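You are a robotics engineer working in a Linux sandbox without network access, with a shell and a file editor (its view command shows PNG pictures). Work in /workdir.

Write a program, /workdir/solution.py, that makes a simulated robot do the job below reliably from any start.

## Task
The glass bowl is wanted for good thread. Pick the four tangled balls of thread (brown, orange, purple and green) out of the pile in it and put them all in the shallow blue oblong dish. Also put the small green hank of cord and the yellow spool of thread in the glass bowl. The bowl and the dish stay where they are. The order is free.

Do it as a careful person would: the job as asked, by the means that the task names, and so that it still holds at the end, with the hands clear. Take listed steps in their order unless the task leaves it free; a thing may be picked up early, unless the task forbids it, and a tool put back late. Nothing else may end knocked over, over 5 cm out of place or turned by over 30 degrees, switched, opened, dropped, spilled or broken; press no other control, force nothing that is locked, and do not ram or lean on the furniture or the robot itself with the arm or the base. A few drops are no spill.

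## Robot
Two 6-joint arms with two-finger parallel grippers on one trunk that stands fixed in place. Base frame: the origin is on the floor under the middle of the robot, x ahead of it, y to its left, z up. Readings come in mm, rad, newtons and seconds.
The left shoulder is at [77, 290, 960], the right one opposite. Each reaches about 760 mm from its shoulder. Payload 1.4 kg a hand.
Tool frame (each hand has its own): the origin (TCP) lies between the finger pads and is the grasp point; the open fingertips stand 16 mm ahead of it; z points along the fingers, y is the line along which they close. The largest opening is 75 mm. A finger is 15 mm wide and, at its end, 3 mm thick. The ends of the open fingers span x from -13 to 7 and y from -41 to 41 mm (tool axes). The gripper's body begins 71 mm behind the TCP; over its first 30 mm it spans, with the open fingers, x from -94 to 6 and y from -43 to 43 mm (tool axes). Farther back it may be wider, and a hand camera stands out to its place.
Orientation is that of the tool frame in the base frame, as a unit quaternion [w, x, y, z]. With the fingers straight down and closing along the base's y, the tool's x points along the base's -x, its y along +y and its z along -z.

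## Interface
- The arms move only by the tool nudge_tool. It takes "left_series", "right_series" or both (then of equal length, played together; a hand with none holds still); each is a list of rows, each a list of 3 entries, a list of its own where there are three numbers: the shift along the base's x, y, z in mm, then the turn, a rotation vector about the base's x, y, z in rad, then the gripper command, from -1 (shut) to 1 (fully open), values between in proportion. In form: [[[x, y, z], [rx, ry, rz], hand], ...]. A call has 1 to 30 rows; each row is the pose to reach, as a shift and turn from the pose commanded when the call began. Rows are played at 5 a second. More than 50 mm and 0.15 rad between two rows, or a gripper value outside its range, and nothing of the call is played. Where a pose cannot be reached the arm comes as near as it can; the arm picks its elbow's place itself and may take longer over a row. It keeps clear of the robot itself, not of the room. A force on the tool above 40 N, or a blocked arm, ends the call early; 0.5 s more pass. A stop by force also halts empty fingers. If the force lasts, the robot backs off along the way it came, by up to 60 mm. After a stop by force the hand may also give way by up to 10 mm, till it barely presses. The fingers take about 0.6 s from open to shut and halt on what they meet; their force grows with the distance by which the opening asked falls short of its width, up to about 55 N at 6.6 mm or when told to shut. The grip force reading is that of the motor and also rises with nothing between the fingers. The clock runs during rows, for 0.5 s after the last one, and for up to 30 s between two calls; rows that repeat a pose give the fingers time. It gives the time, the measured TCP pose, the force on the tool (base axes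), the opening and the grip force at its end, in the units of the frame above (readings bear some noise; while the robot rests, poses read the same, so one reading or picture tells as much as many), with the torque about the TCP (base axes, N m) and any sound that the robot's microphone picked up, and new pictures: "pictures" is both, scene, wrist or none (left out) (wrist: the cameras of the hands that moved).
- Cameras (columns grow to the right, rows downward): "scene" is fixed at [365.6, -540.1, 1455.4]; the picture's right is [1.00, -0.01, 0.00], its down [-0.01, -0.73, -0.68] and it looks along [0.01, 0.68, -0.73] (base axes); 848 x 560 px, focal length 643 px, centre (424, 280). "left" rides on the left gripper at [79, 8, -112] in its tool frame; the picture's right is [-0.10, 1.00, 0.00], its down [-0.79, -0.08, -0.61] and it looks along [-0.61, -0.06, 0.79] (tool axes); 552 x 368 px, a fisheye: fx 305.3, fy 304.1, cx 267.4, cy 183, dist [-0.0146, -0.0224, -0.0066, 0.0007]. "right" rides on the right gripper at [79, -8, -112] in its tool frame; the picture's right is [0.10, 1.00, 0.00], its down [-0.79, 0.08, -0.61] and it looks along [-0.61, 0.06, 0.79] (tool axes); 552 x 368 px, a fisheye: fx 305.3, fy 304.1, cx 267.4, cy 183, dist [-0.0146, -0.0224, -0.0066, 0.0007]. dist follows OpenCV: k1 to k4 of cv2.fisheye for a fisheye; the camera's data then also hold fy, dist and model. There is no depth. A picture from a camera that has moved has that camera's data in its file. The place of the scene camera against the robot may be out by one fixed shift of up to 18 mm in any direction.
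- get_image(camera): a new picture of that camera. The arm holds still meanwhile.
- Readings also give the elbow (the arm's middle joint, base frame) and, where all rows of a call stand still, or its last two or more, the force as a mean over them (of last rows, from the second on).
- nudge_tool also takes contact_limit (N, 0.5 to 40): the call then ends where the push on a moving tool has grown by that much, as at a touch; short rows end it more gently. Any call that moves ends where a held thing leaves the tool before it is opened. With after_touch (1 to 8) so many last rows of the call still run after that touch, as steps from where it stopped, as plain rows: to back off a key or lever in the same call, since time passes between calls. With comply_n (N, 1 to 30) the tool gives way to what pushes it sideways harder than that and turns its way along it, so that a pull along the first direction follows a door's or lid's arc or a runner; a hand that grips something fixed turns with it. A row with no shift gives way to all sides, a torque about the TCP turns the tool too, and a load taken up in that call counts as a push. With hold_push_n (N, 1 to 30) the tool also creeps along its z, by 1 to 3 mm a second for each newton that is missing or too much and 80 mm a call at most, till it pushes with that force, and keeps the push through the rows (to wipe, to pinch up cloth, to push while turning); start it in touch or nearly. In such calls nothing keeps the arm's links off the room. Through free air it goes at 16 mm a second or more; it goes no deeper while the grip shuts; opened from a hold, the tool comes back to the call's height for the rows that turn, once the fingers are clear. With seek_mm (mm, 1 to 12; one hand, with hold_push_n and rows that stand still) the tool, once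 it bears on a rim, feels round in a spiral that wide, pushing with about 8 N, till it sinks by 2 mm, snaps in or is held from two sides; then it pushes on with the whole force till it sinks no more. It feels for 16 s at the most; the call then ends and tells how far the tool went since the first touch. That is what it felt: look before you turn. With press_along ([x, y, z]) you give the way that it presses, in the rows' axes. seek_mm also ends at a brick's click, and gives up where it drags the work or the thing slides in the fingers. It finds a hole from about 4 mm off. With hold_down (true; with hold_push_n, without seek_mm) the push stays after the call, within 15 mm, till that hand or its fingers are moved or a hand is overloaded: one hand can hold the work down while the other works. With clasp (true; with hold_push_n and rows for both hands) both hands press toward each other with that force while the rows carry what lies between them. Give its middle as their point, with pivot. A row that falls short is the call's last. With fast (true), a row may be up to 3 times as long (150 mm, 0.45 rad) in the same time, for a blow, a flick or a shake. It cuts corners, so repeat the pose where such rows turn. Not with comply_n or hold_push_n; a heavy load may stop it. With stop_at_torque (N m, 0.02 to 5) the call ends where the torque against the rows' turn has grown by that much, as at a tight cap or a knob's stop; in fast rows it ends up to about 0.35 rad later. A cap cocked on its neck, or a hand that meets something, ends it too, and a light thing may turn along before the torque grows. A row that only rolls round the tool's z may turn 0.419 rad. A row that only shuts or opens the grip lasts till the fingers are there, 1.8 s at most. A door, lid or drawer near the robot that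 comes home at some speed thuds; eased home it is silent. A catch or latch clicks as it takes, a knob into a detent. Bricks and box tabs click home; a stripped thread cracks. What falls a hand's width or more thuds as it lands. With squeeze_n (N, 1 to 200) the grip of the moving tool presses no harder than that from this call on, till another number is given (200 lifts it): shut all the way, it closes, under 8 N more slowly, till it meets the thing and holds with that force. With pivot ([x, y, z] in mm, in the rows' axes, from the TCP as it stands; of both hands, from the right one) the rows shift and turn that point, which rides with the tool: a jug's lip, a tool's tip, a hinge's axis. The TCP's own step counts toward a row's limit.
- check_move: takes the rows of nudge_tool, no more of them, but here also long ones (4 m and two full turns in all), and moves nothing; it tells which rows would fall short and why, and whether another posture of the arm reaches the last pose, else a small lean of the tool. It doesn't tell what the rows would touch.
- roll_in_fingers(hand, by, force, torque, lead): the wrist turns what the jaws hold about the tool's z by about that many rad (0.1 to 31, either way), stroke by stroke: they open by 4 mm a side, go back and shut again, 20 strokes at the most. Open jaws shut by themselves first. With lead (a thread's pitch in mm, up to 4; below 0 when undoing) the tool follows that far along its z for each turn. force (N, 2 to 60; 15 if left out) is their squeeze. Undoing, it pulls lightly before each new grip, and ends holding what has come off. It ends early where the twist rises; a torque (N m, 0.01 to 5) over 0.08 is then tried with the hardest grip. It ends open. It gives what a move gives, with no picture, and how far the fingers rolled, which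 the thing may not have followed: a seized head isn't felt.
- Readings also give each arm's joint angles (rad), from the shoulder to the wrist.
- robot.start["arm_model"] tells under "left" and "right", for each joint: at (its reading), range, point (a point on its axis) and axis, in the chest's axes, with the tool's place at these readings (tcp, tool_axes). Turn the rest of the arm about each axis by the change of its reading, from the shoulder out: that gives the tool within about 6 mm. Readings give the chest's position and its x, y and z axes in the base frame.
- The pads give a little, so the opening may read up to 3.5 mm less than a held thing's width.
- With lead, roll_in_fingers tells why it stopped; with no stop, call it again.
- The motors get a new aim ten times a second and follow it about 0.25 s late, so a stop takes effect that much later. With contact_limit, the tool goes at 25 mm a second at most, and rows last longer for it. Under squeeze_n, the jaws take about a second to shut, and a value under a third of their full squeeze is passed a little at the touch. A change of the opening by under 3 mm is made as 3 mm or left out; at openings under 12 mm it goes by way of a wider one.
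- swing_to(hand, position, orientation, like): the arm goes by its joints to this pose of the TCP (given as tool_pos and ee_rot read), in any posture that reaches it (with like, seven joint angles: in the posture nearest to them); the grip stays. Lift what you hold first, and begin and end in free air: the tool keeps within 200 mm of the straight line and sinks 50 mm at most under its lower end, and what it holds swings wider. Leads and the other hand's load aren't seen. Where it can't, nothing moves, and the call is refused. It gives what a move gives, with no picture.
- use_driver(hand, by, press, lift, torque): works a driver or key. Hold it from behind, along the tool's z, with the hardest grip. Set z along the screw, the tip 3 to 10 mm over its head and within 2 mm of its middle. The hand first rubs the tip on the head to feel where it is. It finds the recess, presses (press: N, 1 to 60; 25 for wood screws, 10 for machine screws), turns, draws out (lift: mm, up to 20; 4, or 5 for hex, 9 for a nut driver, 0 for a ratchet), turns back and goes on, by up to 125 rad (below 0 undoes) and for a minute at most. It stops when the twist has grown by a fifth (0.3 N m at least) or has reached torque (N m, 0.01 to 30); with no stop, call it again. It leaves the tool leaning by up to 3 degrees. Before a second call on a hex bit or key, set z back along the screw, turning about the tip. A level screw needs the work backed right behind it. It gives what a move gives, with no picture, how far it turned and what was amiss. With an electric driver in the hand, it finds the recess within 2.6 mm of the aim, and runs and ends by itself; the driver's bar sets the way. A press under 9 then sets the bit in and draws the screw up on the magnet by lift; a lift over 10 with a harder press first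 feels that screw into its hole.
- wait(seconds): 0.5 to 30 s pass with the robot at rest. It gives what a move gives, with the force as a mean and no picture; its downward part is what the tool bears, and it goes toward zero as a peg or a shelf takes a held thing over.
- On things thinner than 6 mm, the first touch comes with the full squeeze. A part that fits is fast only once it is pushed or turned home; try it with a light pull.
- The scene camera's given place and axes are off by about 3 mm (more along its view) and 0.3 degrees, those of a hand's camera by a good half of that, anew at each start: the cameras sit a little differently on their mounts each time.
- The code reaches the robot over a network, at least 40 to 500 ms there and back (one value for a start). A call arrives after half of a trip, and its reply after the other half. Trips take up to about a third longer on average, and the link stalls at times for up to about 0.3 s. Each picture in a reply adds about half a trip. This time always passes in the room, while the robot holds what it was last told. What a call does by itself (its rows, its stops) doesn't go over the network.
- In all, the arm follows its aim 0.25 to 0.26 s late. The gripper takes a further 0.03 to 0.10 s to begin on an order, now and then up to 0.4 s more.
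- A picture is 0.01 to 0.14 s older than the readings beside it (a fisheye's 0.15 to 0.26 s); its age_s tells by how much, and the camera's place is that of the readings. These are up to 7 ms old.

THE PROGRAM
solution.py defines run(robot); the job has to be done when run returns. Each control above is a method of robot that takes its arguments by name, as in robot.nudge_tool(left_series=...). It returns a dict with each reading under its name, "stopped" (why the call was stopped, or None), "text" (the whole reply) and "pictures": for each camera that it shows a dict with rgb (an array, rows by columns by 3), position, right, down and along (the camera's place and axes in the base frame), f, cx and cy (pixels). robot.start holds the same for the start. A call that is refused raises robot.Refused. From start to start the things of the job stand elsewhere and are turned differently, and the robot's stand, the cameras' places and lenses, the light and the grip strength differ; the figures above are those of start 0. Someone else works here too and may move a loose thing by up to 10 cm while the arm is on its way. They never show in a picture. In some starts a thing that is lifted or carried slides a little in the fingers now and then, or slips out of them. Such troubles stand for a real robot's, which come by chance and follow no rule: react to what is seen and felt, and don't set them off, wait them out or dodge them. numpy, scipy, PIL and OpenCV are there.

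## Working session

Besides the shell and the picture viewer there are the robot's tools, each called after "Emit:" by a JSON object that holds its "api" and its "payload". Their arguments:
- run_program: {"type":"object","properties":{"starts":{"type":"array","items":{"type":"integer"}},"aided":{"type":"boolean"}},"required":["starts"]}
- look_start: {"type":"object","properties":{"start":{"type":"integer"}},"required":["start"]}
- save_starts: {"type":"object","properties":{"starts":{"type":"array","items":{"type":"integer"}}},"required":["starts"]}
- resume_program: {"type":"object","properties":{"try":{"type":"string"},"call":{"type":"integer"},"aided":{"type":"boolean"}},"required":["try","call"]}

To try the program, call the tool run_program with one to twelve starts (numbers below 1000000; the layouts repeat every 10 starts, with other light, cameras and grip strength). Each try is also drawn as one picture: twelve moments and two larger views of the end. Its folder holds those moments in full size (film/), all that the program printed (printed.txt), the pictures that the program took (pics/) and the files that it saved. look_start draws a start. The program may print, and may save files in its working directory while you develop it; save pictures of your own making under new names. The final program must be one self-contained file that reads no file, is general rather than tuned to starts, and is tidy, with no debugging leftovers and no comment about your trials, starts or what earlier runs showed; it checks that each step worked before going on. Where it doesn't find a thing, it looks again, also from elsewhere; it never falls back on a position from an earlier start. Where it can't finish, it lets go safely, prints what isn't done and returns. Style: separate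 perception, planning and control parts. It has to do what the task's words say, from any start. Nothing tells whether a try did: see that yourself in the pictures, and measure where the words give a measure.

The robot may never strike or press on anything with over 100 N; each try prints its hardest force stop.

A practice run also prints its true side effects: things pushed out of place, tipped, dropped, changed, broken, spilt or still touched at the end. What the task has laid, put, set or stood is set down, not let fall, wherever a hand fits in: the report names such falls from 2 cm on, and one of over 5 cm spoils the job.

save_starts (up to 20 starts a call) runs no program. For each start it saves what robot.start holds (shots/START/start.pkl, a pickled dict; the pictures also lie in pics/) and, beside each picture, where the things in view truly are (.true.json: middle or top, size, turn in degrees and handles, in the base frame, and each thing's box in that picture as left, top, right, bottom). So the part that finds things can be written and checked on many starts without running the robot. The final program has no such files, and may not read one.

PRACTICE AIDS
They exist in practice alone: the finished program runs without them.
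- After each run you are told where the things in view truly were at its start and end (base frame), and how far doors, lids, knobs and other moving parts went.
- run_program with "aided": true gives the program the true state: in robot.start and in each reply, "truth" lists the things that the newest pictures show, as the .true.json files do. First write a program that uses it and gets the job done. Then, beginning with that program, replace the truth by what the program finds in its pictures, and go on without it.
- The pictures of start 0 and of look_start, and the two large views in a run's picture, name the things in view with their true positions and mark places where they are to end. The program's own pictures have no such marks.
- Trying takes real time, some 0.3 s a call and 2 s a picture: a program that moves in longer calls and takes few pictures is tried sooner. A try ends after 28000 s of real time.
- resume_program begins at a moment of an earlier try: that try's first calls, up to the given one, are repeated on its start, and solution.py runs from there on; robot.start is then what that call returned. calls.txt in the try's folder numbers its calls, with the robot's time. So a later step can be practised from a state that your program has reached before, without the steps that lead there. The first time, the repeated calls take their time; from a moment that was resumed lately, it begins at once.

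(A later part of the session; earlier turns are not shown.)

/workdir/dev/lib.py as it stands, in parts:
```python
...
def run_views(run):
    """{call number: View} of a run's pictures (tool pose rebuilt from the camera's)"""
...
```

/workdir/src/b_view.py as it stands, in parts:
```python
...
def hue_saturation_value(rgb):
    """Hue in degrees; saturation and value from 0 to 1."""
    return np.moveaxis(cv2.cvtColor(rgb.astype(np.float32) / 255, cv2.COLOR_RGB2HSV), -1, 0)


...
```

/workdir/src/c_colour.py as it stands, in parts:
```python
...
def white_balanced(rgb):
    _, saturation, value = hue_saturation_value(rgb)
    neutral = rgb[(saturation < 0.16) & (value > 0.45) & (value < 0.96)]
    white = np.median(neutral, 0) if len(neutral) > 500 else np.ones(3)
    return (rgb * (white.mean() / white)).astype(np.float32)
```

Emit:
{"api": "run_program", "payload": {"starts": [3,4,5], "aided": true}}

```text
start 3: the program ran to its end; ended at 301 s after 137 calls; force stops 0; side effects: none; picture: runs/007_start3/film.png
truly, at the start (base frame, mm): thread tangle middle [571.0, 4.0, 798.0], turned -93.0 degrees; washing tablet dish middle [520.0, -189.0, 750.0], turned -90.0 degrees; thread tangle middle [570.0, -24.0, 767.0], turned -90.0 degrees; thread tangle middle [591.0, 12.0, 767.0], turned -90.0 degrees; thread tangle middle [549.0, 12.0, 767.0], turned -90.0 degrees; cord hank middle [583.0, 135.0, 753.0], turned -103.0 degrees; glass bowl middle [570.0, 0.0, 768.0], turned -90.0 degrees; thread spool middle [498.0, 137.0, 770.0], turned -24.0 degrees; order slip middle [613.0, 318.0, 740.0], its own corners [[524.0, 416.0, 740.0], [488.0, 272.0, 740.0], [702.0, 219.0, 740.0], [737.0, 363.0, 740.0]], 100% lying open; stapler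 arm middle [593.0, 384.0, 764.0], turned to -0.0 degrees (shut 0.0, open 7.0)
truly, at the end (base frame, mm): thread tangle middle [508.0, -132.0, 762.0], turned 41.0 degrees; washing tablet dish middle [520.0, -189.0, 750.0], turned -90.0 degrees; thread tangle middle [531.0, -166.0, 764.0], turned -165.0 degrees; thread tangle middle [493.0, -232.0, 764.0], turned -112.0 degrees; thread tangle middle [542.0, -228.0, 764.0], turned 176.0 degrees; cord hank middle [580.0, -19.0, 763.0], turned -40.0 degrees; glass bowl middle [570.0, 0.0, 768.0], turned -90.0 degrees; thread spool middle [564.0, 23.0, 777.0], turned -34.0 degrees; printer output tray middle [455.0, -521.0, 761.0], slid to 75.0 (shut 0.0, open 85.0); mouse middle [547.0, -322.0, 759.0], turned -76.0 degrees; newspaper middle [420.0, -660.0, 896.0], its own corners [[612.0, -536.0, 896.0], [232.0, -529.0, 896.0], [228.0, -784.0, 897.0], [608.0, -791.0, 897.0]], 100% lying open; scanner lid middle [424.0, -674.0, 890.0], turned to -0.0 degrees (shut 0.0, open 70.0); sheet of paper middle [455.0, -670.0, 897.0], its own corners [[615.0, -584.0, 897.0], [320.0, -548.0, 897.0], [295.0, -756.0, 896.0], [589.0, -792.0, 896.0]], 100% lying open; stapler arm middle [593.0, 384.0, 764.0], turned to -0.0 degrees (shut 0.0, open 7.0)
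truly, parts that move: stapler arm turns from 0 (shut) to 7 (open) degrees: -0 at the start, -0 to -0 on the way, -0 at the end; printer output tray slides from 0 (shut) to 85 (open) mm: 75 at the start, 75 to 75 on the way, 75 at the end; scanner lid turns from 0 (shut) to 70 (open) degrees: -0 at the start, -0 to -0 on the way, -0 at the end; laptop lid turns from 0 (shut) to 105 (open) degrees: -0 at the start, -0 to -0 on the way, -0 at the end; printer power key slides from 0 (shut) to 3 (open) mm: -0 at the start, -0 to -0 on the way, -0 at the end; printer copy key slides from 0 (shut) to 3 (open) mm: -0 at the start, -0 to -0 on the way, -0 at the end; printer cleaning key slides from 0 (shut) to 3 (open) mm: -0 at the start, -0 to -0 on the way, -0 at the end; extension board switch turns from -7 (shut) to 7 (open) degrees: 7 at the start, 7 to 7 on the way, 7 at the end
Done: the four balls are in the dish; the hank and the spool are in the bowl.

start 4: the program ran to its end; ended at 610 s after 237 calls; force stops 0; side effects: none; picture: runs/007_start4/film.png
truly, at the start (base frame, mm): thread tangle middle [521.0, 54.0, 798.0], turned -93.0 degrees; washing tablet dish middle [470.0, -139.0, 750.0], turned -90.0 degrees; thread tangle middle [520.0, 26.0, 767.0], turned -90.0 degrees; thread tangle middle [541.0, 62.0, 767.0], turned -90.0 degrees; thread tangle middle [499.0, 63.0, 767.0], turned -90.0 degrees; cord hank middle [647.0, 123.0, 761.0], turned 11.0 degrees; glass bowl middle [520.0, 50.0, 768.0], turned -90.0 degrees; thread spool middle [432.0, 186.0, 770.0], turned -100.0 degrees; order slip middle [563.0, 368.0, 740.0], its own corners [[474.0, 466.0, 740.0], [438.0, 323.0, 740.0], [652.0, 270.0, 740.0], [687.0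, 413.0, 740.0]], 100% lying open; stapler arm middle [543.0, 435.0, 764.0], turned to -0.0 degrees (shut 0.0, open 7.0); mouse middle [497.0, -272.0, 759.0], turned -76.0 degrees; stapler middle [555.0, 426.0, 750.0], turned -125.0 degrees; desk mat middle [562.0, -78.0, 741.0], turned -88.0 degrees; laptop cord middle [651.0, 186.0, 747.0]; chalk holder middle [622.0, 382.0, 750.0], turned -35.0 degrees
truly, at the end (base frame, mm): thread tangle middle [432.0, -178.0, 762.0], turned -26.0 degrees; washing tablet dish middle [461.0, -139.0, 750.0], turned -92.0 degrees; thread tangle middle [468.0, -182.0, 763.0], turned -89.0 degrees; thread tangle middle [472.0, -105.0, 764.0], turned -108.0 degrees; thread tangle middle [436.0, -105.0, 764.0], turned -94.0 degrees; cord hank middle [501.0, 53.0, 763.0], turned -23.0 degrees; glass bowl middle [520.0, 50.0, 768.0], turned -90.0 degrees; thread spool middle [538.0, 69.0, 777.0], turned 41.0 degrees; printer output tray middle [405.0, -470.0, 761.0], slid to 75.0 (shut 0.0, open 85.0); newspaper middle [370.0, -610.0, 896.0], its own corners [[562.0, -486.0, 896.0], [182.0, -479.0, 896.0], [178.0, -734.0, 897.0], [558.0, -741.0, 897.0]], 100% lying open; scanner lid middle [374.0, -624.0, 890.0], turned to -0.0 degrees (shut 0.0, open 70.0); mouse middle [497.0, -272.0, 759.0], turned -76.0 degrees; sheet of paper middle [405.0, -620.0, 897.0], its own corners [[565.0, -534.0, 897.0], [270.0, -498.0, 897.0], [245.0, -706.0, 896.0], [540.0, -742.0, 896.0]], 100% lying open; stapler arm middle [543.0, 435.0, 764.0], turned to -0.0 degrees (shut 0.0, open 7.0); ink tank printer middle [405.0, -670.0, 874.0], turned -180.0 degrees; order slip middle [563.0, 368.0, 740.0], its own corners [[474.0, 466.0, 740.0], [438.0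, 323.0, 740.0], [652.0, 270.0, 740.0], [687.0, 413.0, 740.0]], 100% lying open
truly, parts that move: stapler arm turns from 0 (shut) to 7 (open) degrees: -0 at the start, -0 to -0 on the way, -0 at the end; printer output tray slides from 0 (shut) to 85 (open) mm: 75 at the start, 75 to 75 on the way, 75 at the end; scanner lid turns from 0 (shut) to 70 (open) degrees: -0 at the start, -0 to -0 on the way, -0 at the end; laptop lid turns from 0 (shut) to 105 (open) degrees: -0 at the start, -0 to -0 on the way, -0 at the end; printer power key slides from 0 (shut) to 3 (open) mm: -0 at the start, -0 to -0 on the way, -0 at the end; printer copy key slides from 0 (shut) to 3 (open) mm: -0 at the start, -0 to -0 on the way, -0 at the end; extension board switch turns from -7 (shut) to 7 (open) degrees: 7 at the start, 7 to 7 on the way, 7 at the end; printer cleaning key slides from 0 (shut) to 3 (open) mm: -0 at the start, -0 to -0 on the way, -0 at the end
Setback: the brown ball is not where it was set down
Setback: the right hand did not get to its place
Setback: the orange ball is not where it was set down
Not done: the brown ball was not found

start 5: the program ran to its end; ended at 412 s after 172 calls; force stops 0; side effects: none; picture: runs/007_start5/film.png
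truly, at the start (base frame, mm): thread tangle middle [521.0, 54.0, 798.0], turned -93.0 degrees; washing tablet dish middle [470.0, -139.0, 750.0], turned -90.0 degrees; thread tangle middle [520.0, 26.0, 767.0], turned -90.0 degrees; thread tangle middle [541.0, 62.0, 767.0], turned -90.0 degrees; thread tangle middle [499.0, 62.0, 767.0], turned -90.0 degrees; cord hank middle [470.0, 182.0, 756.0], turned -106.0 degrees; glass bowl middle [520.0, 50.0, 768.0], turned -90.0 degrees; thread spool middle [443.0, 150.0, 770.0], turned 89.0 degrees; mouse middle [497.0, -272.0, 759.0], turned -76.0 degrees; desk mat middle [562.0, -78.0, 741.0], turned -89.0 degrees; printer output tray middle [405.0, -471.0, 761.0], slid to 75.0 (shut 0.0, open 85.0); order slip middle [563.0, 368.0, 740.0], its own corners [[474.0, 466.0, 740.0], [438.0, 323.0, 740.0], [652.0, 269.0, 740.0], [687.0, 413.0, 740.0]], 100% lying open; laptop cord middle [651.0, 186.0, 747.0]; stapler arm middle [543.0, 434.0, 764.0], turned to -0.0 degrees (shut 0.0, open 7.0)
truly, at the end (base frame, mm): thread tangle middle [452.0, -174.0, 764.0], turned 102.0 degrees; washing tablet dish middle [470.0, -139.0, 750.0], turned -90.0 degrees; thread tangle middle [441.0, -105.0, 764.0], turned 33.0 degrees; thread tangle middle [478.0, -197.0, 764.0], turned -112.0 degrees; thread tangle middle [494.0, -100.0, 764.0], turned -82.0 degrees; cord hank middle [514.0, 66.0, 763.0], turned -107.0 degrees; glass bowl middle [520.0, 50.0, 768.0], turned -90.0 degrees; thread spool middle [510.0, 20.0, 777.0], turned 110.0 degrees; printer output tray middle [405.0, -471.0, 761.0], slid to 75.0 (shut 0.0, open 85.0); newspaper middle [370.0, -610.0, 896.0], its own corners [[562.0, -486.0, 896.0], [182.0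, -479.0, 896.0], [178.0, -734.0, 897.0], [558.0, -741.0, 897.0]], 100% lying open; scanner lid middle [374.0, -624.0, 890.0], turned to -0.0 degrees (shut 0.0, open 70.0); mouse middle [497.0, -272.0, 759.0], turned -76.0 degrees; sheet of paper middle [405.0, -620.0, 897.0], its own corners [[565.0, -534.0, 897.0], [270.0, -498.0, 897.0], [245.0, -706.0, 896.0], [539.0, -742.0, 896.0]], 100% lying open; stapler arm middle [543.0, 434.0, 764.0], turned to -0.0 degrees (shut 0.0, open 7.0); ink tank printer middle [405.0, -670.0, 874.0], turned 180.0 degrees; order slip middle [563.0, 368.0, 740.0], its own corners [[474.0, 466.0, 740.0], [438.0, 323.0, 740.0], [652.0, 269.0, 740.0], [687.0, 413.0, 740.0]], 100% lying open
truly, parts that move: printer output tray slides from 0 (shut) to 85 (open) mm: 75 at the start, 75 to 75 on the way, 75 at the end; stapler arm turns from 0 (shut) to 7 (open) degrees: -0 at the start, -0 to -0 on the way, -0 at the end; scanner lid turns from 0 (shut) to 70 (open) degrees: -0 at the start, -0 to -0 on the way, -0 at the end; laptop lid turns from 0 (shut) to 105 (open) degrees: -0 at the start, -0 to -0 on the way, -0 at the end; printer power key slides from 0 (shut) to 3 (open) mm: -0 at the start, -0 to -0 on the way, -0 at the end; printer copy key slides from 0 (shut) to 3 (open) mm: -0 at the start, -0 to -0 on the way, -0 at the end; print head slides from 0 (shut) to 180 (open) mm: 0 at the start, 0 to 0 on the way, 0 at the end; extension board switch turns from -7 (shut) to 7 (open) degrees: 7 at the start, 7 to 7 on the way, 7 at the end
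Done: the four balls are in the dish; the hank and the spool are in the bowl.
```

```bash
cd /workdir; grep -v "register True" runs/007_start4/trace.txt | cut -c1-165 | sed -e 's/array(//g' | head -150
```

```text
  34.4 #16 survey: desk 742.4 marks 236 views 7 cpu 8.5 off [-0.4  3.3  0.4]
  34.4 #16     bowl ([519.6,  53.3, 742.4]), '', '', 'err[  0.   0. -26.]')
  34.4 #16     dish ([ 471.8, -138.9,  742.4]), '', '0.86', 'err[ 2.2 -3.2 -8. ]')
  34.4 #16     laptop ([731.2, -69.3, 742.4]), '', '0.80', 'err[ 6.6  2.4 -8. ]')
  34.4 #16     brown ball ([519. ,  59.6, 800.3]), '', '0.52', 'err[-1.6  2.2  1.9]')
  34.4 #16     orange ball ([519.5,  30.5, 770.3]), '', '0.64', 'err[-0.1  1.2  2.9]')
  34.4 #16     purple ball ([543.9,  66.7, 768.4]), '', '0.42', 'err[3.3 1.4 1. ]')
  34.4 #16     green ball ([498.7,  65.8, 770.8]), '', '0.61', 'err[ 0.1 -0.5  3.4]')
  34.4 #16     hank ([650. , 126.7, 762.4]), [1. , 0.1, 0.3]), '0.48', 'err[3.4 0.4 0.9]')
  34.4 #16     spool ([432.2, 190. , 768.8]), [0., 0., 1.]), '0.64', 'err[ 0.6  0.7 -1.6]')
  51.6 #18   follow brown ball True [4.7 0.6 0. ] 0.40/0.94 err[3.1 2.9 1.9]
  51.6 #18   follow orange ball True [-3.4 -1.5  0. ] 0.96/0.95 err[-3.5 -0.3  2.9]
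  51.6 #18   follow green ball True [-2.2 -0.7  0. ] 0.60/0.90 err[-2.1 -1.2  3.4]
  51.6 #18 GRIP brown ball right cost 3.0 op 65 at [521.1  58.7 799.3] tilt 38 slope 0 roll -7 lee 67 in tool [-3. -0.  1.]
  55.2 #19   move right z82 miss [ 1.3 -1.1  4.5] turn 0.7 F [ 0.7 -0.3  1.9] op 65.0
  55.2 #20   follow brown ball True [0.5 1.1 0. ] 0.48/0.94 err[3.6 4.  1.9]
  58.0 #21   move right z57 miss [-2.  -1.9 -4.5] turn 0.6 F [-2.  -1.1  1. ] op 65.0
  61.6 #22   fingers 0.0 -> 27.9 force 2.9 shift [-0.4  0.4 -0.1]
  61.6 #22 release brown ball right cost 4.2 op 50 at [ 484.5 -178.9  764.9] tilt 0 slope 0 roll -5 lee 57
  64.0 #23   move right z87 miss [-2.3 -3.  -8.2] turn 0.7 F [-0.8  0.2 -2.3] op 23.6
  65.5 #24   move right z87 miss [-0.8  0.8 -0.6] turn 0.0 F [ 0.1  0.9 -2.5] op 23.6
  69.5 #27   hold brown ball [-8.  0. -1.] -> ([-4.8, -0.1,  1.7]), 'turn', [-0.,  0., -0.]), '0.38/0.59')
  69.5 #27   follow dish True [-0.3  2.6  0. ] err[ 1.8 -0.7 -8. ]
  69.5 #27 release brown ball right cost 2.9 op 50 at [ 447.2 -175.5  767.6] tilt 0 slope 0 roll -15 lee 95
  74.0 #28   move right z41 miss [1.1 0.9 2.3] turn 0.3 F [ 0.4 -0.5  1.5] op 23.7
  76.0 #29   move right z25 miss [ 1.2 -0.3  1. ] turn 0.2 F [-0.3 -0.9  1.8] op 23.6
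  77.6 #30   fingers 49.66526802699141 -> 49.6 force 0.2 shift [ 0.1  0.4 -0.6]
  80.0 #31   move right z90 miss [-2.5 -1.1 -4.3] turn 0.5 F [ 0.2  0.2 -1.9] op 49.6
  81.7 #33   follow brown ball False [0. 0. 0.] -0.30/0.96 err[14.5  5.8  2.4]
  81.7 #33   hold brown ball [-4.8 -0.1  1.7] -> None
  81.7 #33 SETBACK the brown ball is not where it was set down
 116.3 #48   follow laptop True [-1.7 -1.4  0. ] err[ 5.  1. -8.]
 116.3 #48   follow dish True [-0.4 -1.4  0. ] err[ 1.4 -2.1 -8. ]
 116.3 #48 survey: desk 742.4 marks 236 views 7 cpu 7.4 off [-0.4  3.3  0.4]
 116.3 #48     bowl ([520.4,  53.4, 742.4]), '', '', 'err[  0.8   0.1 -26. ]')
 116.3 #48     dish ([ 471. , -137.8,  742.4]), '', '0.80', 'err[ 1.4 -2.1 -8. ]')
 116.3 #48     laptop ([729.5, -70.7, 742.4]), '', '0.80', 'err[ 5.  1. -8.]')
 116.3 #48     brown ball None
 116.3 #48     orange ball ([519.7,  28.8, 770.4]), '', '0.66', 'err[0.2 1.5 3. ]')
 116.3 #48     purple ball ([543.6,  66.7, 767.9]), '', '0.79', 'err[3.1 1.4 0.5]')
 116.3 #48     green ball ([498.3,  65.9, 770. ]), '', '0.69', 'err[-0.3  0.6  2.6]')
 116.3 #48     hank ([648.5, 125.5, 763.7]), [1. , 0.1, 0.2]), '0.49', 'err[ 1.9 -0.9  2.2]')
 116.3 #48     spool ([432.7, 190.6, 768.5]), [0., 0., 1.]), '0.61', 'err[ 1.1  1.3 -1.9]')
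 130.4 #50   follow orange ball True [ 1.4 -1.1  0. ] 0.99/0.96 err[1.6 0.4 3. ]
 130.4 #50   follow purple ball True [-0.1  0.5  0. ] 0.83/0.85 err[3.  1.9 0.5]
 130.4 #50 GRIP orange ball right cost 7.3 op 55 at [523.9  23.4 773.3] tilt 23 slope -6 roll 55 lee 26 in tool [-3.  3.  4.]
 134.2 #51   move right z56 miss [-0.1  2.3  4.3] turn 0.4 F [ 0.3 -0.6  1.9] op 55.6
 134.2 #52   follow orange ball True [ 0.2 -0.4  0. ] 0.98/0.94 err[ 1.8 -0.   3. ]
 136.9 #53   move right z31 miss [1.1 0.8 0.6] turn 0.4 F [ 0.9 -0.1  1.6] op 55.6
 140.5 #54   fingers 0.0 -> 23.6 force 2.0 shift [ 0.7 -0.5 -0.7]
 140.5 #54 release orange ball right cost 3.1 op 50 at [447.9 -99.4 769.4] tilt 0 slope 0 roll -15 lee 66
 143.1 #55   move right z91 miss [-0.6 -1.  -4.9] turn 0.6 F [-0.5 -0.9 -2.5] op 21.8
 147.4 #58   hold orange ball [-2.8  0.   3.6] -> ([-0.2, -0. ,  5.6]), 'turn', [ 0.,  0., -0.]), '0.69/0.52')
 147.4 #58   follow dish True [1.2 1.4 0. ] err[ 2.6 -0.7 -8. ]
 147.4 #58 release orange ball right cost 2.2 op 50 at [ 452.3 -175.6  771.4] tilt 0 slope 0 roll -6 lee 89
 152.0 #59   move right z45 miss [ 2.4 -0.3 14. ] turn 1.0 F [-1.9  0.5  4.8] op 21.8
 154.3 #60   move right z29 miss [11.   4.7 -2.3] turn 2.7 F [0.  0.  5.2] op 21.8
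 154.3 #60 SETBACK the right hand did not get to its place
 154.3 #60 release orange ball right cost 2.2 op 56 at [ 452.3 -175.6  771.4] tilt 0 slope 0 roll -6 lee 89
 156.3 #61   move right z54 miss [-10.9  -3.3 -10. ] turn 2.9 F [ 0.7  0.4 -2. ] op 21.9
 157.8 #62   move right z54 miss [-2.5 -1.  -0.4] turn 0.4 F [ 0.8 -0.5 -2.1] op 21.9
 159.3 #65   hold orange ball [-0.2 -0.   5.6] -> ([-2.4, -0.1,  5.4]), 'turn', [ 0., -0.,  0.]), '0.77/0.43')
 159.3 #65   follow dish True [-7.1  0.7  0. ] err[ 4.6 -0.  -8. ]
 159.3 #65 release orange ball right cost 2.3 op 56 at [ 441.8 -174.2  771.2] tilt 0 slope 0 roll -16 lee 101
 162.3 #66   move right z45 miss [8.2 1.3 6.8] turn 1.9 F [-0.2 -0.8  3. ] op 21.9
 164.0 #67   move right z47 miss [5.7 0.2 2.3] turn 1.4 F [-1.4 -0.7  3.3] op 21.8
 165.4 #68   move right z44 miss [4.4 1.7 2.7] turn 1.0 F [ 0.1 -0.7  4.8] op 21.8
 167.3 #69   move right z29 miss [8.5 2.1 0.3] turn 2.0 F [1.8 0.7 5. ] op 21.9
 169.1 #70   fingers 55.769442210319156 -> 55.8 force 0.1 shift [-14.8  -3.8  -3.1]
 171.4 #71   move right z90 miss [-9.8 -2.7 -7.8] turn 2.1 F [ 0.2 -0.2 -3.4] op 55.8
 173.1 #73   follow orange ball False [0. 0. 0.] 0.17/0.70 err[-14.6   7.6   2.7]
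 173.1 #73   hold orange ball [-2.4 -0.1  5.4] -> None
 173.1 #73 SETBACK the orange ball is not where it was set down
 206.8 #88   follow laptop True [3.  1.1 0. ] err[ 8.   2.1 -8. ]
 206.8 #88   follow dish True [-2.  -1.5  0. ] err[ 2.5 -1.6 -8. ]
 206.8 #88 survey: desk 742.4 marks 236 views 7 cpu 9.1 off [-0.4  3.3  0.4]
 206.8 #88     bowl ([519.3,  54. , 742.4]), '', '', 'err[ -0.3   0.7 -26. ]')
 206.8 #88     dish ([ 463.1, -137.2,  742.4]), '', '0.74', 'err[ 2.5 -1.6 -8. ]')
 206.8 #88     laptop ([732.6, -69.6, 742.4]), '', '0.79', 'err[ 8.   2.1 -8. ]')
 206.8 #88     brown ball None
 206.8 #88     orange ball ([ 468.6, -178.9,  763.5]), '', '0.69', 'err[1.  0.8 0.1]')
 206.8 #88     purple ball ([543.7,  66.8, 767.4]), '', '0.84', 'err[ 3.2  1.4 -0. ]')
 206.8 #88     green ball ([498.5,  65.6, 769.3]), '', '0.74', 'err[-0.   0.3  1.8]')
 206.8 #88     hank ([650.2, 126.6, 762.1]), [1. , 0. , 0.2]), '0.47', 'err[3.6 0.3 0.6]')
 206.8 #88     spool ([432.4, 190.6, 768. ]), [0., 0., 1.]), '0.62', 'err[ 0.9  1.3 -2.4]')
 225.1 #90   follow green ball True [ 0.7 -0.1  0. ] 0.83/0.87 err[0.6 0.2 1.8]
 225.1 #90   follow purple ball True [ 2.  -0.4  0. ] 0.88/0.86 err[ 5.2  1.  -0. ]
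 225.1 #90 GRIP green ball right cost 5.7 op 55 at [494.9  66.  771.8] tilt 23 slope 6 roll -50 lee 27 in tool [-3. -0.  4.]
 229.5 #91   move right z54 miss [ 2.  -1.2  4.2] turn 0.7 F [0.2 0.7 1.5] op 55.9
 229.5 #92   follow green ball True [0.2 0.2 0. ] 0.82/0.87 err[0.9 0.4 1.8]
 232.4 #93   move right z29 miss [-0.3 -0.5 -0.4] turn 0.2 F [-5.1 -4.1  2.3] op 55.9
 235.3 #94   fingers 0.0 -> 28.2 force 2.8 shift [ 1.3  3.2 -0.6]
 235.3 #94 release green ball right cost 2.6 op 49 at [441.3 -97.1 768.4] tilt 0 slope 0 roll -34 lee 78
 238.1 #95   move right z90 miss [-1.6 -1.3 -2. ] turn 0.7 F [-1.9 -2.9 -2.1] op 21.8
 241.4 #98   hold green ball [-3.  -0.   2.5] -> ([-2. , -0. ,  4.5]), 'turn', [ 0., -0., -0.]), '0.61/0.53')
 241.4 #98   follow dish True [0.3 1.3 0. ] err[ 2.8 -0.3 -8. ]
 241.4 #98 release green ball right cost 2.1 op 49 at [443.  -95.8 770.4] tilt 0 slope 0 roll -34 lee 76
 245.2 #99   move right z44 miss [-1.1 -0.1  0.6] turn 0.4 F [-1.7  0.5  1.3] op 21.8
 247.1 #100   move right z28 miss [-0.5 -1.   0.3] turn 0.4 F [-1.  -0.5  0.8] op 21.8
 249.0 #101   fingers 49.237228092719334 -> 48.8 force 0.1 shift [ 0.1  0.4 -1.5]
 251.3 #102   move right z90 miss [-2.2 -1.1 -1.9] turn 0.5 F [-0.6 -0.1 -1.2] op 48.8
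 253.0 #104   follow green ball True [-7.3 -5.2  0. ] 0.86/0.92 err[ 0.7 -0.7  1.7]
 259.3 #106   follow purple ball True [0.4 0.3 0. ] 0.98/0.96 err[ 5.6  1.3 -0. ]
 259.3 #106 GRIP purple ball right cost 7.2 op 47 at [541.6  65.  768.7] tilt 38 slope 0 roll -16 lee 46 in tool [-3.  0.  4.]
 264.1 #107   move right z51 miss [-0.5  0.4  3.6] turn 0.7 F [-0.5 -0.3  0.8] op 48.8
 264.1 #108   follow purple ball True [-3.2  0.1  0. ] 0.92/0.97 err[ 2.3  1.4 -0. ]
 267.0 #109   move right z26 miss [-2.2 -0.4 -1.5] turn 0.4 F [-3.8 -3.7  3.3] op 48.8
 269.3 #110   fingers 0.0 -> 28.6 force 7.5 shift [0.7 0.  0.7]
 269.3 #110 release purple ball right cost 3.0 op 50 at [479.8 -98.7 769.4] tilt 8 slope 0 roll -14 lee 67
 272.1 #111   move right z91 miss [ -1.7  -4.  -11.8] turn 0.9 F [-0.1  0.3 -2.4] op 23.8
 273.6 #112   move right z91 miss [-0.7  0.4 -0.5] turn 0.2 F [ 0.7  0.1 -1.7] op 23.8
 276.9 #115   hold purple ball [-4.7 -0.   4.3] -> ([-3.5, -0.1,  5.7]), 'turn', [-0.,  0.,  0.]), '0.79/0.59')
 276.9 #115   follow dish True [-2.2  0.7  0. ] err[ 0.7  0.4 -8. ]
 276.9 #115 release purple ball right cost 2.6 op 50 at [478.8 -97.1 771. ] tilt 8 slope 0 roll -24 lee 68
 280.8 #116   move right z45 miss [1.1 1.9 6.4] turn 0.5 F [-0.5  1.2  2.2] op 23.8
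 282.9 #117   move right z29 miss [-0.7 -0.5 -1.5] turn 0.2 F [-2.2 -0.8  3.1] op 23.8
 284.6 #118   fingers 49.96650986956767 -> 49.8 force 0.1 shift [-0.1  0.7  0.3]
 287.0 #119   move right z90 miss [-2.9 -1.4 -5.8] turn 0.4 F [ 0.5 -0.7 -1.8] op 49.8
 288.7 #121   follow purple ball True [-6.5 -3.4  0. ] 0.80/0.96 err[ 4.2  0.6 -0.1]
 292.6 #122   move right z258 miss [ 4.  -0.9  7.1] turn 1.6 F [2.7 0.7 1.2] op 74.8
 323.1 #136   follow laptop True [-2.  -0.3  0. ] err[ 6.   1.8 -8. ]
 323.1 #136   follow dish True [ 1.2 -1.9  0. ] err[ 1.9 -1.4 -8. ]
 323.1 #136 survey: desk 742.4 marks 236 views 7 cpu 10.4 off [-0.4  3.3  0.4]
 323.1 #136     bowl ([519.4,  53.8, 742.4]), '', '', 'err[ -0.2   0.4 -26. ]')
 323.1 #136     dish ([ 462.4, -137.1,  742.4]), '', '0.66', 'err[ 1.9 -1.4 -8. ]')
 323.1 #136     laptop ([730.5, -69.9, 742.4]), '', '0.83', 'err[ 6.   1.8 -8. ]')
 323.1 #136     brown ball ([ 468.7, -178.4,  761.3]), '', '0.20', 'err[ 1.2  1.3 -2.1]')
 323.1 #136     orange ball ([ 467.7, -178.2,  763.1]), '', '0.72', 'err[ 0.1  1.5 -0.4]')
 323.1 #136     purple ball ([ 473. , -101. ,  766.8]), '', '0.64', 'err[1.4 0.7 2.4]')
 323.1 #136     green ball ([ 437.5, -102.4,  765.3]), '', '0.80', 'err[ 1.9 -0.7  0.8]')
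 323.1 #136     hank ([650.3, 126.5, 762.1]), [1. , 0.1, 0.1]), '0.56', 'err[3.7 0.2 0.7]')
 323.1 #136     spool ([432.6, 190.3, 769.1]), [0., 0., 1.]), '0.63', 'err[ 1.   1.  -1.3]')
 342.2 #139   follow hank True [-0.4 -0.3  0. ] 0.50/0.94 err[ 3.3 -0.1  0.7]
 342.2 #139 GRIP hank left cost 25.3 op 37 at [643.9 130.7 765.5] tilt 38 slope -6 roll 6 lee 25 in tool [-3. -3.  7.]
 347.2 #140   move left z48 miss [ 2.4 -2.8  3. ] turn 0.8 F [-3.8  1.2  1.2] op 37.0
 347.2 #141   follow hank True [-0.5  0.4  0. ] 0.46/0.98 err[2.8 0.3 0.7]
 349.3 #142   move left z47 miss [ 0.4 -1.7 -0.7] turn 0.5 F [ 0.1 -1.6  0.7] op 37.0
 351.4 #143   move left z23 miss [-0.9 -0.   1.8] turn 0.2 F [-2.   0.5  1.8] op 37.0
 354.1 #144   fingers 0.0 -> 19.5 force 9.8 shift [ 0.4 -0.3 -0.2]
 354.1 #144 release hank left cost 3.7 op 40 at [497.6  62.5 770.2] tilt 23 slope 0 roll 6 lee 71
 357.0 #145   move left z89 miss [ -2.4   1.6 -10.4] turn 1.1 F [ 0.6  0.1 -1.9] op 19.4
 358.5 #146   move left z89 miss [-0.4  0.1 -0.3] turn 0.1 F [ 2.3 -1.1 -2.4] op 19.4
 361.6 #149   hold hank [-2.4 -0.   8.5] -> ([-1.8,  0. ,  8.7]), 'turn', [-0. , -3.7,  0. ]), '0.83/0.59')
 361.6 #149   follow bowl True [ 2.1 -1.2  0. ] err[  1.9  -0.8 -26. ]
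 361.6 #149 release hank left cost 3.2 op 40 at [500.2  61.1 770.6] tilt 23 slope 0 roll 6 lee 69
 365.7 #150   move left z44 miss [-0.2 -3.  10.7] turn 0.8 F [0.6 0.7 2.7] op 19.4
 367.2 #151   move left z50 miss [-1.   0.4 -2.8] turn 0.2 F [-2.   1.8  0.5] op 19.4
 369.1 #152   move left z28 miss [-0.4 -0.   3.1] turn 0.2 F [-2.1 -0.2  3.5] op 19.4
 370.6 #153   move left z28 miss [ 0.1 -0.2  2.8] turn 0.1 F [-2.4  1.3  5.2] op 19.4
 372.3 #154   fingers 39.67066554076306 -> 39.4 force 0.1 shift [ 1.1 -1.  -0.4]
```

```bash
cd /workdir; cat dev/pics.py; grep -n get_image runs/007_start4/calls.txt | sed -n 8,24p | tr '\n' ';'; python dev/pics.py runs/007_start4 26 33 36 38 40 42
```

```text
import sys,glob,cv2,numpy as np,re
# usage: pics.py run call call ...   (call numbers of get_image calls)
run=sys.argv[1]; calls=[l.split() for l in open(run+'/calls.txt')]
imgs=[int(c[0]) for c in calls if c[3]=='get_image']
files=sorted(f for f in glob.glob(run+'/pics/*.png') if not f.split('/')[-1].startswith('000'))
files.sort(key=lambda f:int(re.findall(r'(\d+)_\w+\.png',f)[0]))
ims=[]
for n in map(int,sys.argv[2:]):
    k=max(i for i,c in enumerate(imgs) if c<=n); im=cv2.resize(cv2.imread(files[k]),(552,368)); cv2.putText(im,str(imgs[k]),(5,20),0,.6,(0,255,255),2); ims.append(im)
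while len(ims)%3: ims.append(ims[0]*0)
cv2.imwrite('/workdir/dev/w.png',np.vstack([np.hstack(ims[i:i+3]) for i in range(0,len(ims),3)]))
18:18 51.8 s get_image;20:20 55.4 s get_image;26:26 69.7 s get_image;27:27 70.2 s get_image;33:33 81.8 s get_image;35:35 85.4 s get_image;37:37 89.0 s get_image;39:39 92.9 s get_image;41:41 98.6 s get_image;44:44 105.9 s get_image;46:46 110.6 s get_image;48:48 116.6 s get_image;50:50 130.6 s get_image;52:52 134.4 s get_image;57:57 147.6 s get_image;58:58 147.9 s get_image;64:64 159.4 s get_image;
```

View /workdir/dev/w.png

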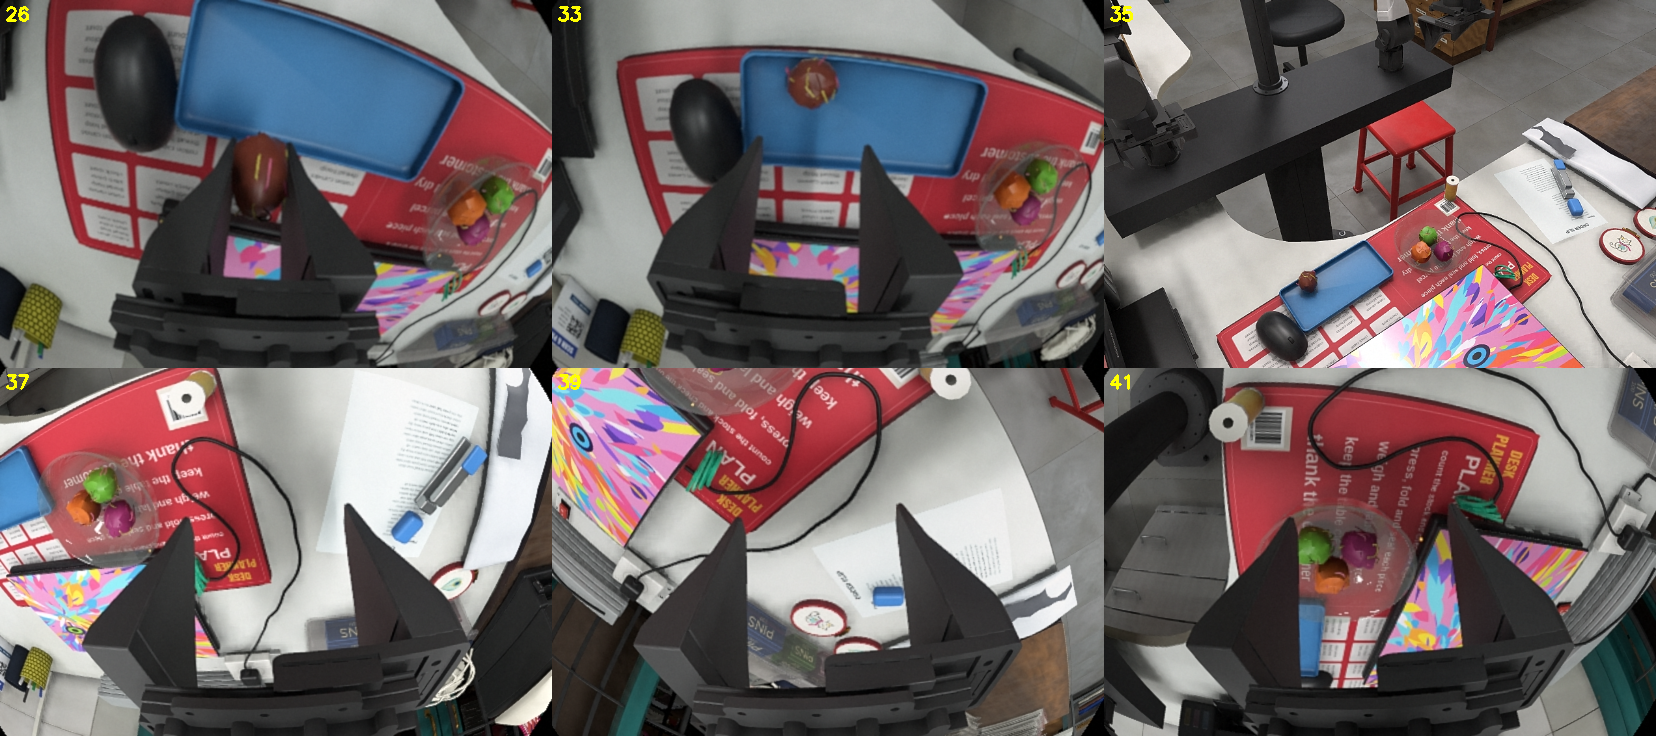

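```bash
cd /workdir; cat > dev/t22.py <<'E'
exec(open('/workdir/dev/lib.py').read())
L=run_views('runs/007_start4')
def st(v,u,w,r):
    h,s,val=hue_saturation_value(cv2.GaussianBlur(white_balanced(v.rgb),(0,0),.7)); Y,X=np.indices(h.shape); m=np.hypot(X-u,Y-w)<r
    h=(h+180)%360-180; q=[10,50,90]
    h0,s0,v0=hue_saturation_value(v.rgb); h0=(h0+180)%360-180
    return 'h',np.percentile(h[m],q),'s',np.percentile(s[m]*100,q),'v',np.percentile(val[m]*100,q),'raw h',np.median(h0[m]).round(),'wb',(white_balanced(v.rgb).mean((0,1))/v.rgb.mean((0,1))*100)
print(*st(L[26](),260,175,20)); print(*st(L[33](),260,83,20)); print('mat',*st(L[33](),450,110,8)); print(*st(L[35](),204*848/552,281*560/368,10)); print('mat',*st(L[35](),300*848/552,280*560/368,4))
E
python dev/t22.py; grep -v "register True" runs/007_start4/trace.txt | cut -c1-165 | sed -e 's/array(//g' | grep -A9 "survey" | grep -E "brown" ; for s in 3 5; do grep -E "follow|hold|SETB|SOUND|GRIP|brown ball .\(|None" runs/007_start$s/trace.txt | cut -c1-150| sed -e 's/array(//g' | grep -vE "follow (dish|laptop)"; done
```

```text
h [-4.9  9.1 23.7] s [39.7 55.7 63.5] v [26.2 37.5 51.5] raw h 10.0 wb [100.5  98.6 101. ]
h [ 6.4  8.8 26.9] s [35.  52.6 58.4] v [34.5 39.3 48.6] raw h 10.0 wb [100.4  98.6 101. ]
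mat h [-5.8 -5.4 -5.1] s [69.6 70.1 70.6] v [61.1 62.6 63.4] raw h -5.0 wb [100.4  98.6 101. ]
h [-6.4  8.5 20.8] s [41.  49.  54.9] v [25.1 39.3 46.9] raw h 9.0 wb [ 98.2  99.7 102.2]
mat h [-5.7 -4.8 -4.3] s [57.6 58.6 60. ] v [66.4 68.4 71.4] raw h -3.0 wb [ 98.2  99.7 102.2]
  34.4 #16     brown ball ([519. ,  59.6, 800.3]), '', '0.52', 'err[-1.6  2.2  1.9]')
 116.3 #48     brown ball None
 206.8 #88     brown ball None
 323.1 #136     brown ball ([ 468.7, -178.4,  761.3]), '', '0.20', 'err[ 1.2  1.3 -2.1]')
 457.6 #191     brown ball None
 502.3 #206     brown ball None
 550.2 #221     brown ball None
 595.2 #236     brown ball None
  49.3 #18   follow brown ball True [-0.3 -1.3  0. ] 0.53/0.98 err[0.5 0.3 0.4]
  49.3 #18   follow orange ball True [-1.5 -0.   0. ] 0.97/0.96 err[-1.8 -0.   1.2]
  49.3 #18   follow green ball True [-1.9 -1.1  0. ] 0.83/0.87 err[-0.6 -2.2  2.4]
  49.3 #18 GRIP brown ball right cost 4.7 op 55 at [566.8   2.5 798.4] tilt 38 slope 0 roll -4 lee 57 in tool [-3. -0.  1.]
  52.8 #20   follow brown ball True [-0.3 -1.   0. ] 0.63/0.96 err[ 0.2 -0.8  0.4]
  64.2 #26   hold brown ball [-2.4 -0.   1.3] -> ([-3.3, -0. ,  2.6]), 'turn', [-0.,  0., -0.]), '0.41/0.60')
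  77.1 #33   follow brown ball True [3.4 0.3 0. ] 0.21/0.99 err[ 1.1 -0.1  2.8]
  83.5 #35   follow purple ball True [ 2.5 -0.2  0. ] 0.96/0.78 err[ 6.9  0.7 -0.4]
  83.5 #35   follow orange ball True [-0.1 -0.5  0. ] 0.96/0.95 err[-1.9  0.5  1.2]
  83.5 #35   follow green ball True [0.5 0.3 0. ] 0.83/0.86 err[-0.1 -1.9  2.4]
  83.5 #35 GRIP purple ball right cost 10.9 op 47 at [591.    9.  771.3] tilt 38 slope 0 roll -3 lee 36 in tool [-3.  0.  7.]
  87.6 #37   follow purple ball True [-1.3 -1.2  0. ] 0.96/0.67 err[ 5.7 -0.5 -0.4]
 100.8 #44   hold purple ball [-5.9 -0.   6.4] -> ([-5.2, -0.1,  7.5]), 'turn', [ 0.,  0., -0.]), '0.89/0.60')
 111.1 #50   follow purple ball True [-7.7 -3.7  0. ] 0.77/1.00 err[3.4 2.  0.8]
 118.9 #52   follow green ball True [ 1.5 -1.2  0. ] 0.79/0.76 err[ 1.4 -3.1  2.4]
 118.9 #52   follow orange ball True [ 3.3 -0.4  0. ] 0.98/0.97 err[1.4 0.1 1.2]
 118.9 #52 GRIP green ball right cost 10.3 op 47 at [549.1   3.1 775.6] tilt 25 slope -12 roll 76 lee 20 in tool [-3. -0.  7.]
 122.7 #54   follow green ball True [ 0.9 -2.   0. ] 0.91/0.69 err[ 2.3 -5.   2.4]
 134.6 #60   hold green ball [-2.6 -0.   7.7] -> ([-3. , -0. ,  8.7]), 'turn', [0., 0., 0.]), '0.83/0.61')
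 144.6 #66   follow green ball True [-1.1  0.7  0. ] 0.92/0.88 err[-0.1  2.1  1.2]
 150.1 #68   follow orange ball True [1.4 2.9 0. ] 0.88/0.93 err[2.8 3.  1.2]
 150.1 #68 GRIP orange ball right cost 8.0 op 47 at [568.9 -26.6 771.1] tilt 31 slope -6 roll 38 lee 37 in tool [-3. -0.  4.]
 154.0 #70   follow orange ball True [-0.4 -1.5  0. ] 0.92/0.86 err[2.4 1.4 1.2]
 167.0 #77   hold orange ball [-2.9 -0.   4.8] -> ([-0.7,  0. ,  5.7]), 'turn', [-0.,  0., -0.]), '0.95/0.56')
 178.6 #84   follow orange ball True [-2.9 -1.5  0. ] 0.86/0.91 err[4.1 2.  0.2]
 188.3 #87   follow hank True [ 0.9 -2.4  0. ] 0.46/0.97 err[ 5.3 -2.1 -2.2]
 188.3 #87 GRIP hank left cost 17.7 op 50 at [586.4 140.8 758.9] tilt 30 slope 0 roll -55 lee 31 in tool [-3. -3. 10.]
 192.9 #89   follow hank True [-0.5 -0.   0. ] 0.47/0.99 err[ 4.8 -2.1 -2.2]
 208.0 #97   hold hank [-1.5 -0.   8.9] -> ([-5.7, -0. ,  6.8]), 'turn', [0. , 4.6, 0. ]), '0.76/0.59')
 208.0 #97   follow bowl True [ 1.5 -0.3  0. ] err[  1.5  -0.3 -26. ]
 221.0 #104   follow hank True [-0.2 -1.2  0. ] 0.46/1.00 err[-1.5  3.   0.7]
 225.0 #106   follow spool True [ 0.4 -0.3  0. ] 0.75/0.84 err[ 3.8 -0.1 -2.8]
 225.0 #106 GRIP spool left cost 3.8 op 55 at [496.7 137.6 777.5] tilt 30 slope 0 roll -1 lee 147 in tool [2.  0.  9.7]
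 229.0 #108   follow spool True [ 2.2 -1.5  0. ] 0.54/0.87 err[ 6.  -1.5 -2.8]
 240.4 #114   hold spool [-1.2  0.   9.2] -> ([-2.3, -0.1,  9.2]), 'turn', [-0. , -4.5,  0. ]), '0.64/0.79')
 240.4 #114   follow bowl True [0.6 0.3 0. ] err[  2.1  -0.  -26. ]
 253.5 #121   follow spool True [-6.1  0.8  0. ] 0.88/0.82 err[1.4 0.3 1.3]
  50.1 #18   follow brown ball True [ 2.1 -2.   0. ] 0.79/0.89 err[-0.7  0.8  1.6]
  50.1 #18 GRIP brown ball right cost 7.2 op 65 at [518.5  51.7 806. ] tilt 30 slope 0 roll 111 lee 17 in tool [-3. -0.  4.]
  53.4 #20   follow brown ball True [ 0.6 -1.5  0. ] 0.80/0.92 err[-0.2 -0.7  1.6]
  69.1 #27   hold brown ball [-1.6 -0.  -0.1] -> ([-3.1,  0. ,  0.8]), 'turn', [0., 0., 0.]), '0.59/0.56')
  80.1 #33   follow brown ball True [3.8 3.5 0. ] 0.22/0.94 err[1.5 0.3 0.7]
  90.6 #36   follow green ball True [ 0.6 -0.9  0. ] 0.87/0.82 err[ 0.9 -0.3  3.7]
  90.6 #36   follow orange ball True [8.3 9.9 0. ] 0.76/0.74 err[-2.7  0.6  1.6]
  90.6 #36   follow purple ball True [3.9 6.6 0. ] 0.87/0.96 err[ 3.8  1.2 -0.3]
  90.6 #36 GRIP green ball left cost 5.7 op 55 at [493.9  61.  774.6] tilt 23 slope 0 roll -2 lee 92 in tool [-3. -0.  4.]
  94.4 #38   follow green ball True [-1.7  0.6  0. ] 0.94/0.78 err[-0.7  0.3  3.7]
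 108.1 #46   hold green ball [-5.  -0.   2.9] -> ([-3.7,  0. ,  5.1]), 'turn', [0., 0., 0.]), '0.33/0.58')
 120.9 #53   follow green ball True [ 4.2 -3.7  0. ] 0.74/0.85 err[-0.1 -0.3  0.5]
 131.6 #56   follow orange ball True [2.8 0.2 0. ] 0.74/0.81 err[0.1 0.9 1.6]
 131.6 #56   follow purple ball True [-1.5  0.6  0. ] 0.86/0.93 err[ 2.3  1.8 -0.3]
 131.6 #56 GRIP orange ball left cost 5.9 op 55 at [528.1  39.4 773.6] tilt 6 slope 6 roll -98 lee 31 in tool [-3.  3.  4.]
 135.1 #58   follow orange ball True [-0.1  1.2  0. ] 0.77/0.85 err[0.  2.1 1.6]
 152.2 #66   hold orange ball [-4.4  0.   4.2] -> None
 163.3 #72   follow orange ball True [-10.8  -3.8   0. ] 0.87/0.88 err[-0.7  2.6  3.3]
 174.4 #75   follow purple ball True [2.1 0.3 0. ] 0.98/0.97 err[ 4.4  1.1 -0.3]
 174.4 #75 GRIP purple ball right cost 10.0 op 47 at [540.5  64.5 771.8] tilt 38 slope 6 roll -11 lee 44 in tool [-3. -0.  7.]
 179.0 #77   follow purple ball True [-1.  -0.6  0. ] 0.96/0.97 err[ 3.3  0.5 -0.3]
 192.0 #84   hold purple ball [-5.3 -0.   7. ] -> ([-4.1, -0. ,  7.1]), 'turn', [-0.,  0., -0.]), '0.93/0.65')
 202.9 #90   follow purple ball True [-9.7 -5.6  0. ] 0.83/0.99 err[2.3 2.2 1.8]
 213.0 #93   follow hank True [2.  0.7 0. ] 0.62/0.94 err[ 4.6  3.3 -0.8]
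 213.0 #93 GRIP hank left cost 10.4 op 55 at [467.8 180.2 766.2] tilt 6 slope -6 roll 89 lee 75 in tool [-3. -3. 10.]
 217.2 #95   follow hank True [ 1.7 -0.4  0. ] 0.39/0.97 err[ 6.3  3.  -0.8]
 228.9 #101   hold hank [-2.4 -0.   9.6] -> ([-1.1, -0. , 10.5]), 'turn', [0. , 3.6, 0. ]), '0.70/0.64')
 228.9 #101   follow bowl True [ 1.  -0.8  0. ] err[  1.   -0.8 -26. ]
 241.5 #108   follow hank True [ 1.3 -1.2  0. ] 0.32/1.00 err[ 1.6 -0.9  4. ]
 247.0 #110   follow spool True [-0.2 -0.6  0. ] 0.67/0.60 err[ 1.1  0.9 -2. ]
 247.0 #110 GRIP spool left cost 1.0 op 55 at [441.4 145.5 780.8] tilt 8 slope 0 roll 72 lee 106 in tool [-4.3  0.  10.9]
 250.9 #112   follow spool True [-0.6  0.2  0. ] 0.75/0.67 err[ 0.5  1.1 -2. ]
 262.5 #118   hold spool [-4.9 -0.   7.3] -> ([-5.8, -0.1,  7.7]), 'turn', [-0. , -3.1,  0. ]), '0.50/0.55')
 262.5 #118   follow bowl True [ 0.8 -0.8  0. ] err[  1.8  -1.5 -26. ]
 276.2 #126   follow spool True [-2.3 -7.4  0. ] 0.45/0.59 err[ 1.3 -0.4 -0.1]
 312.5 #141     hank None
 355.0 #156     brown ball None
```

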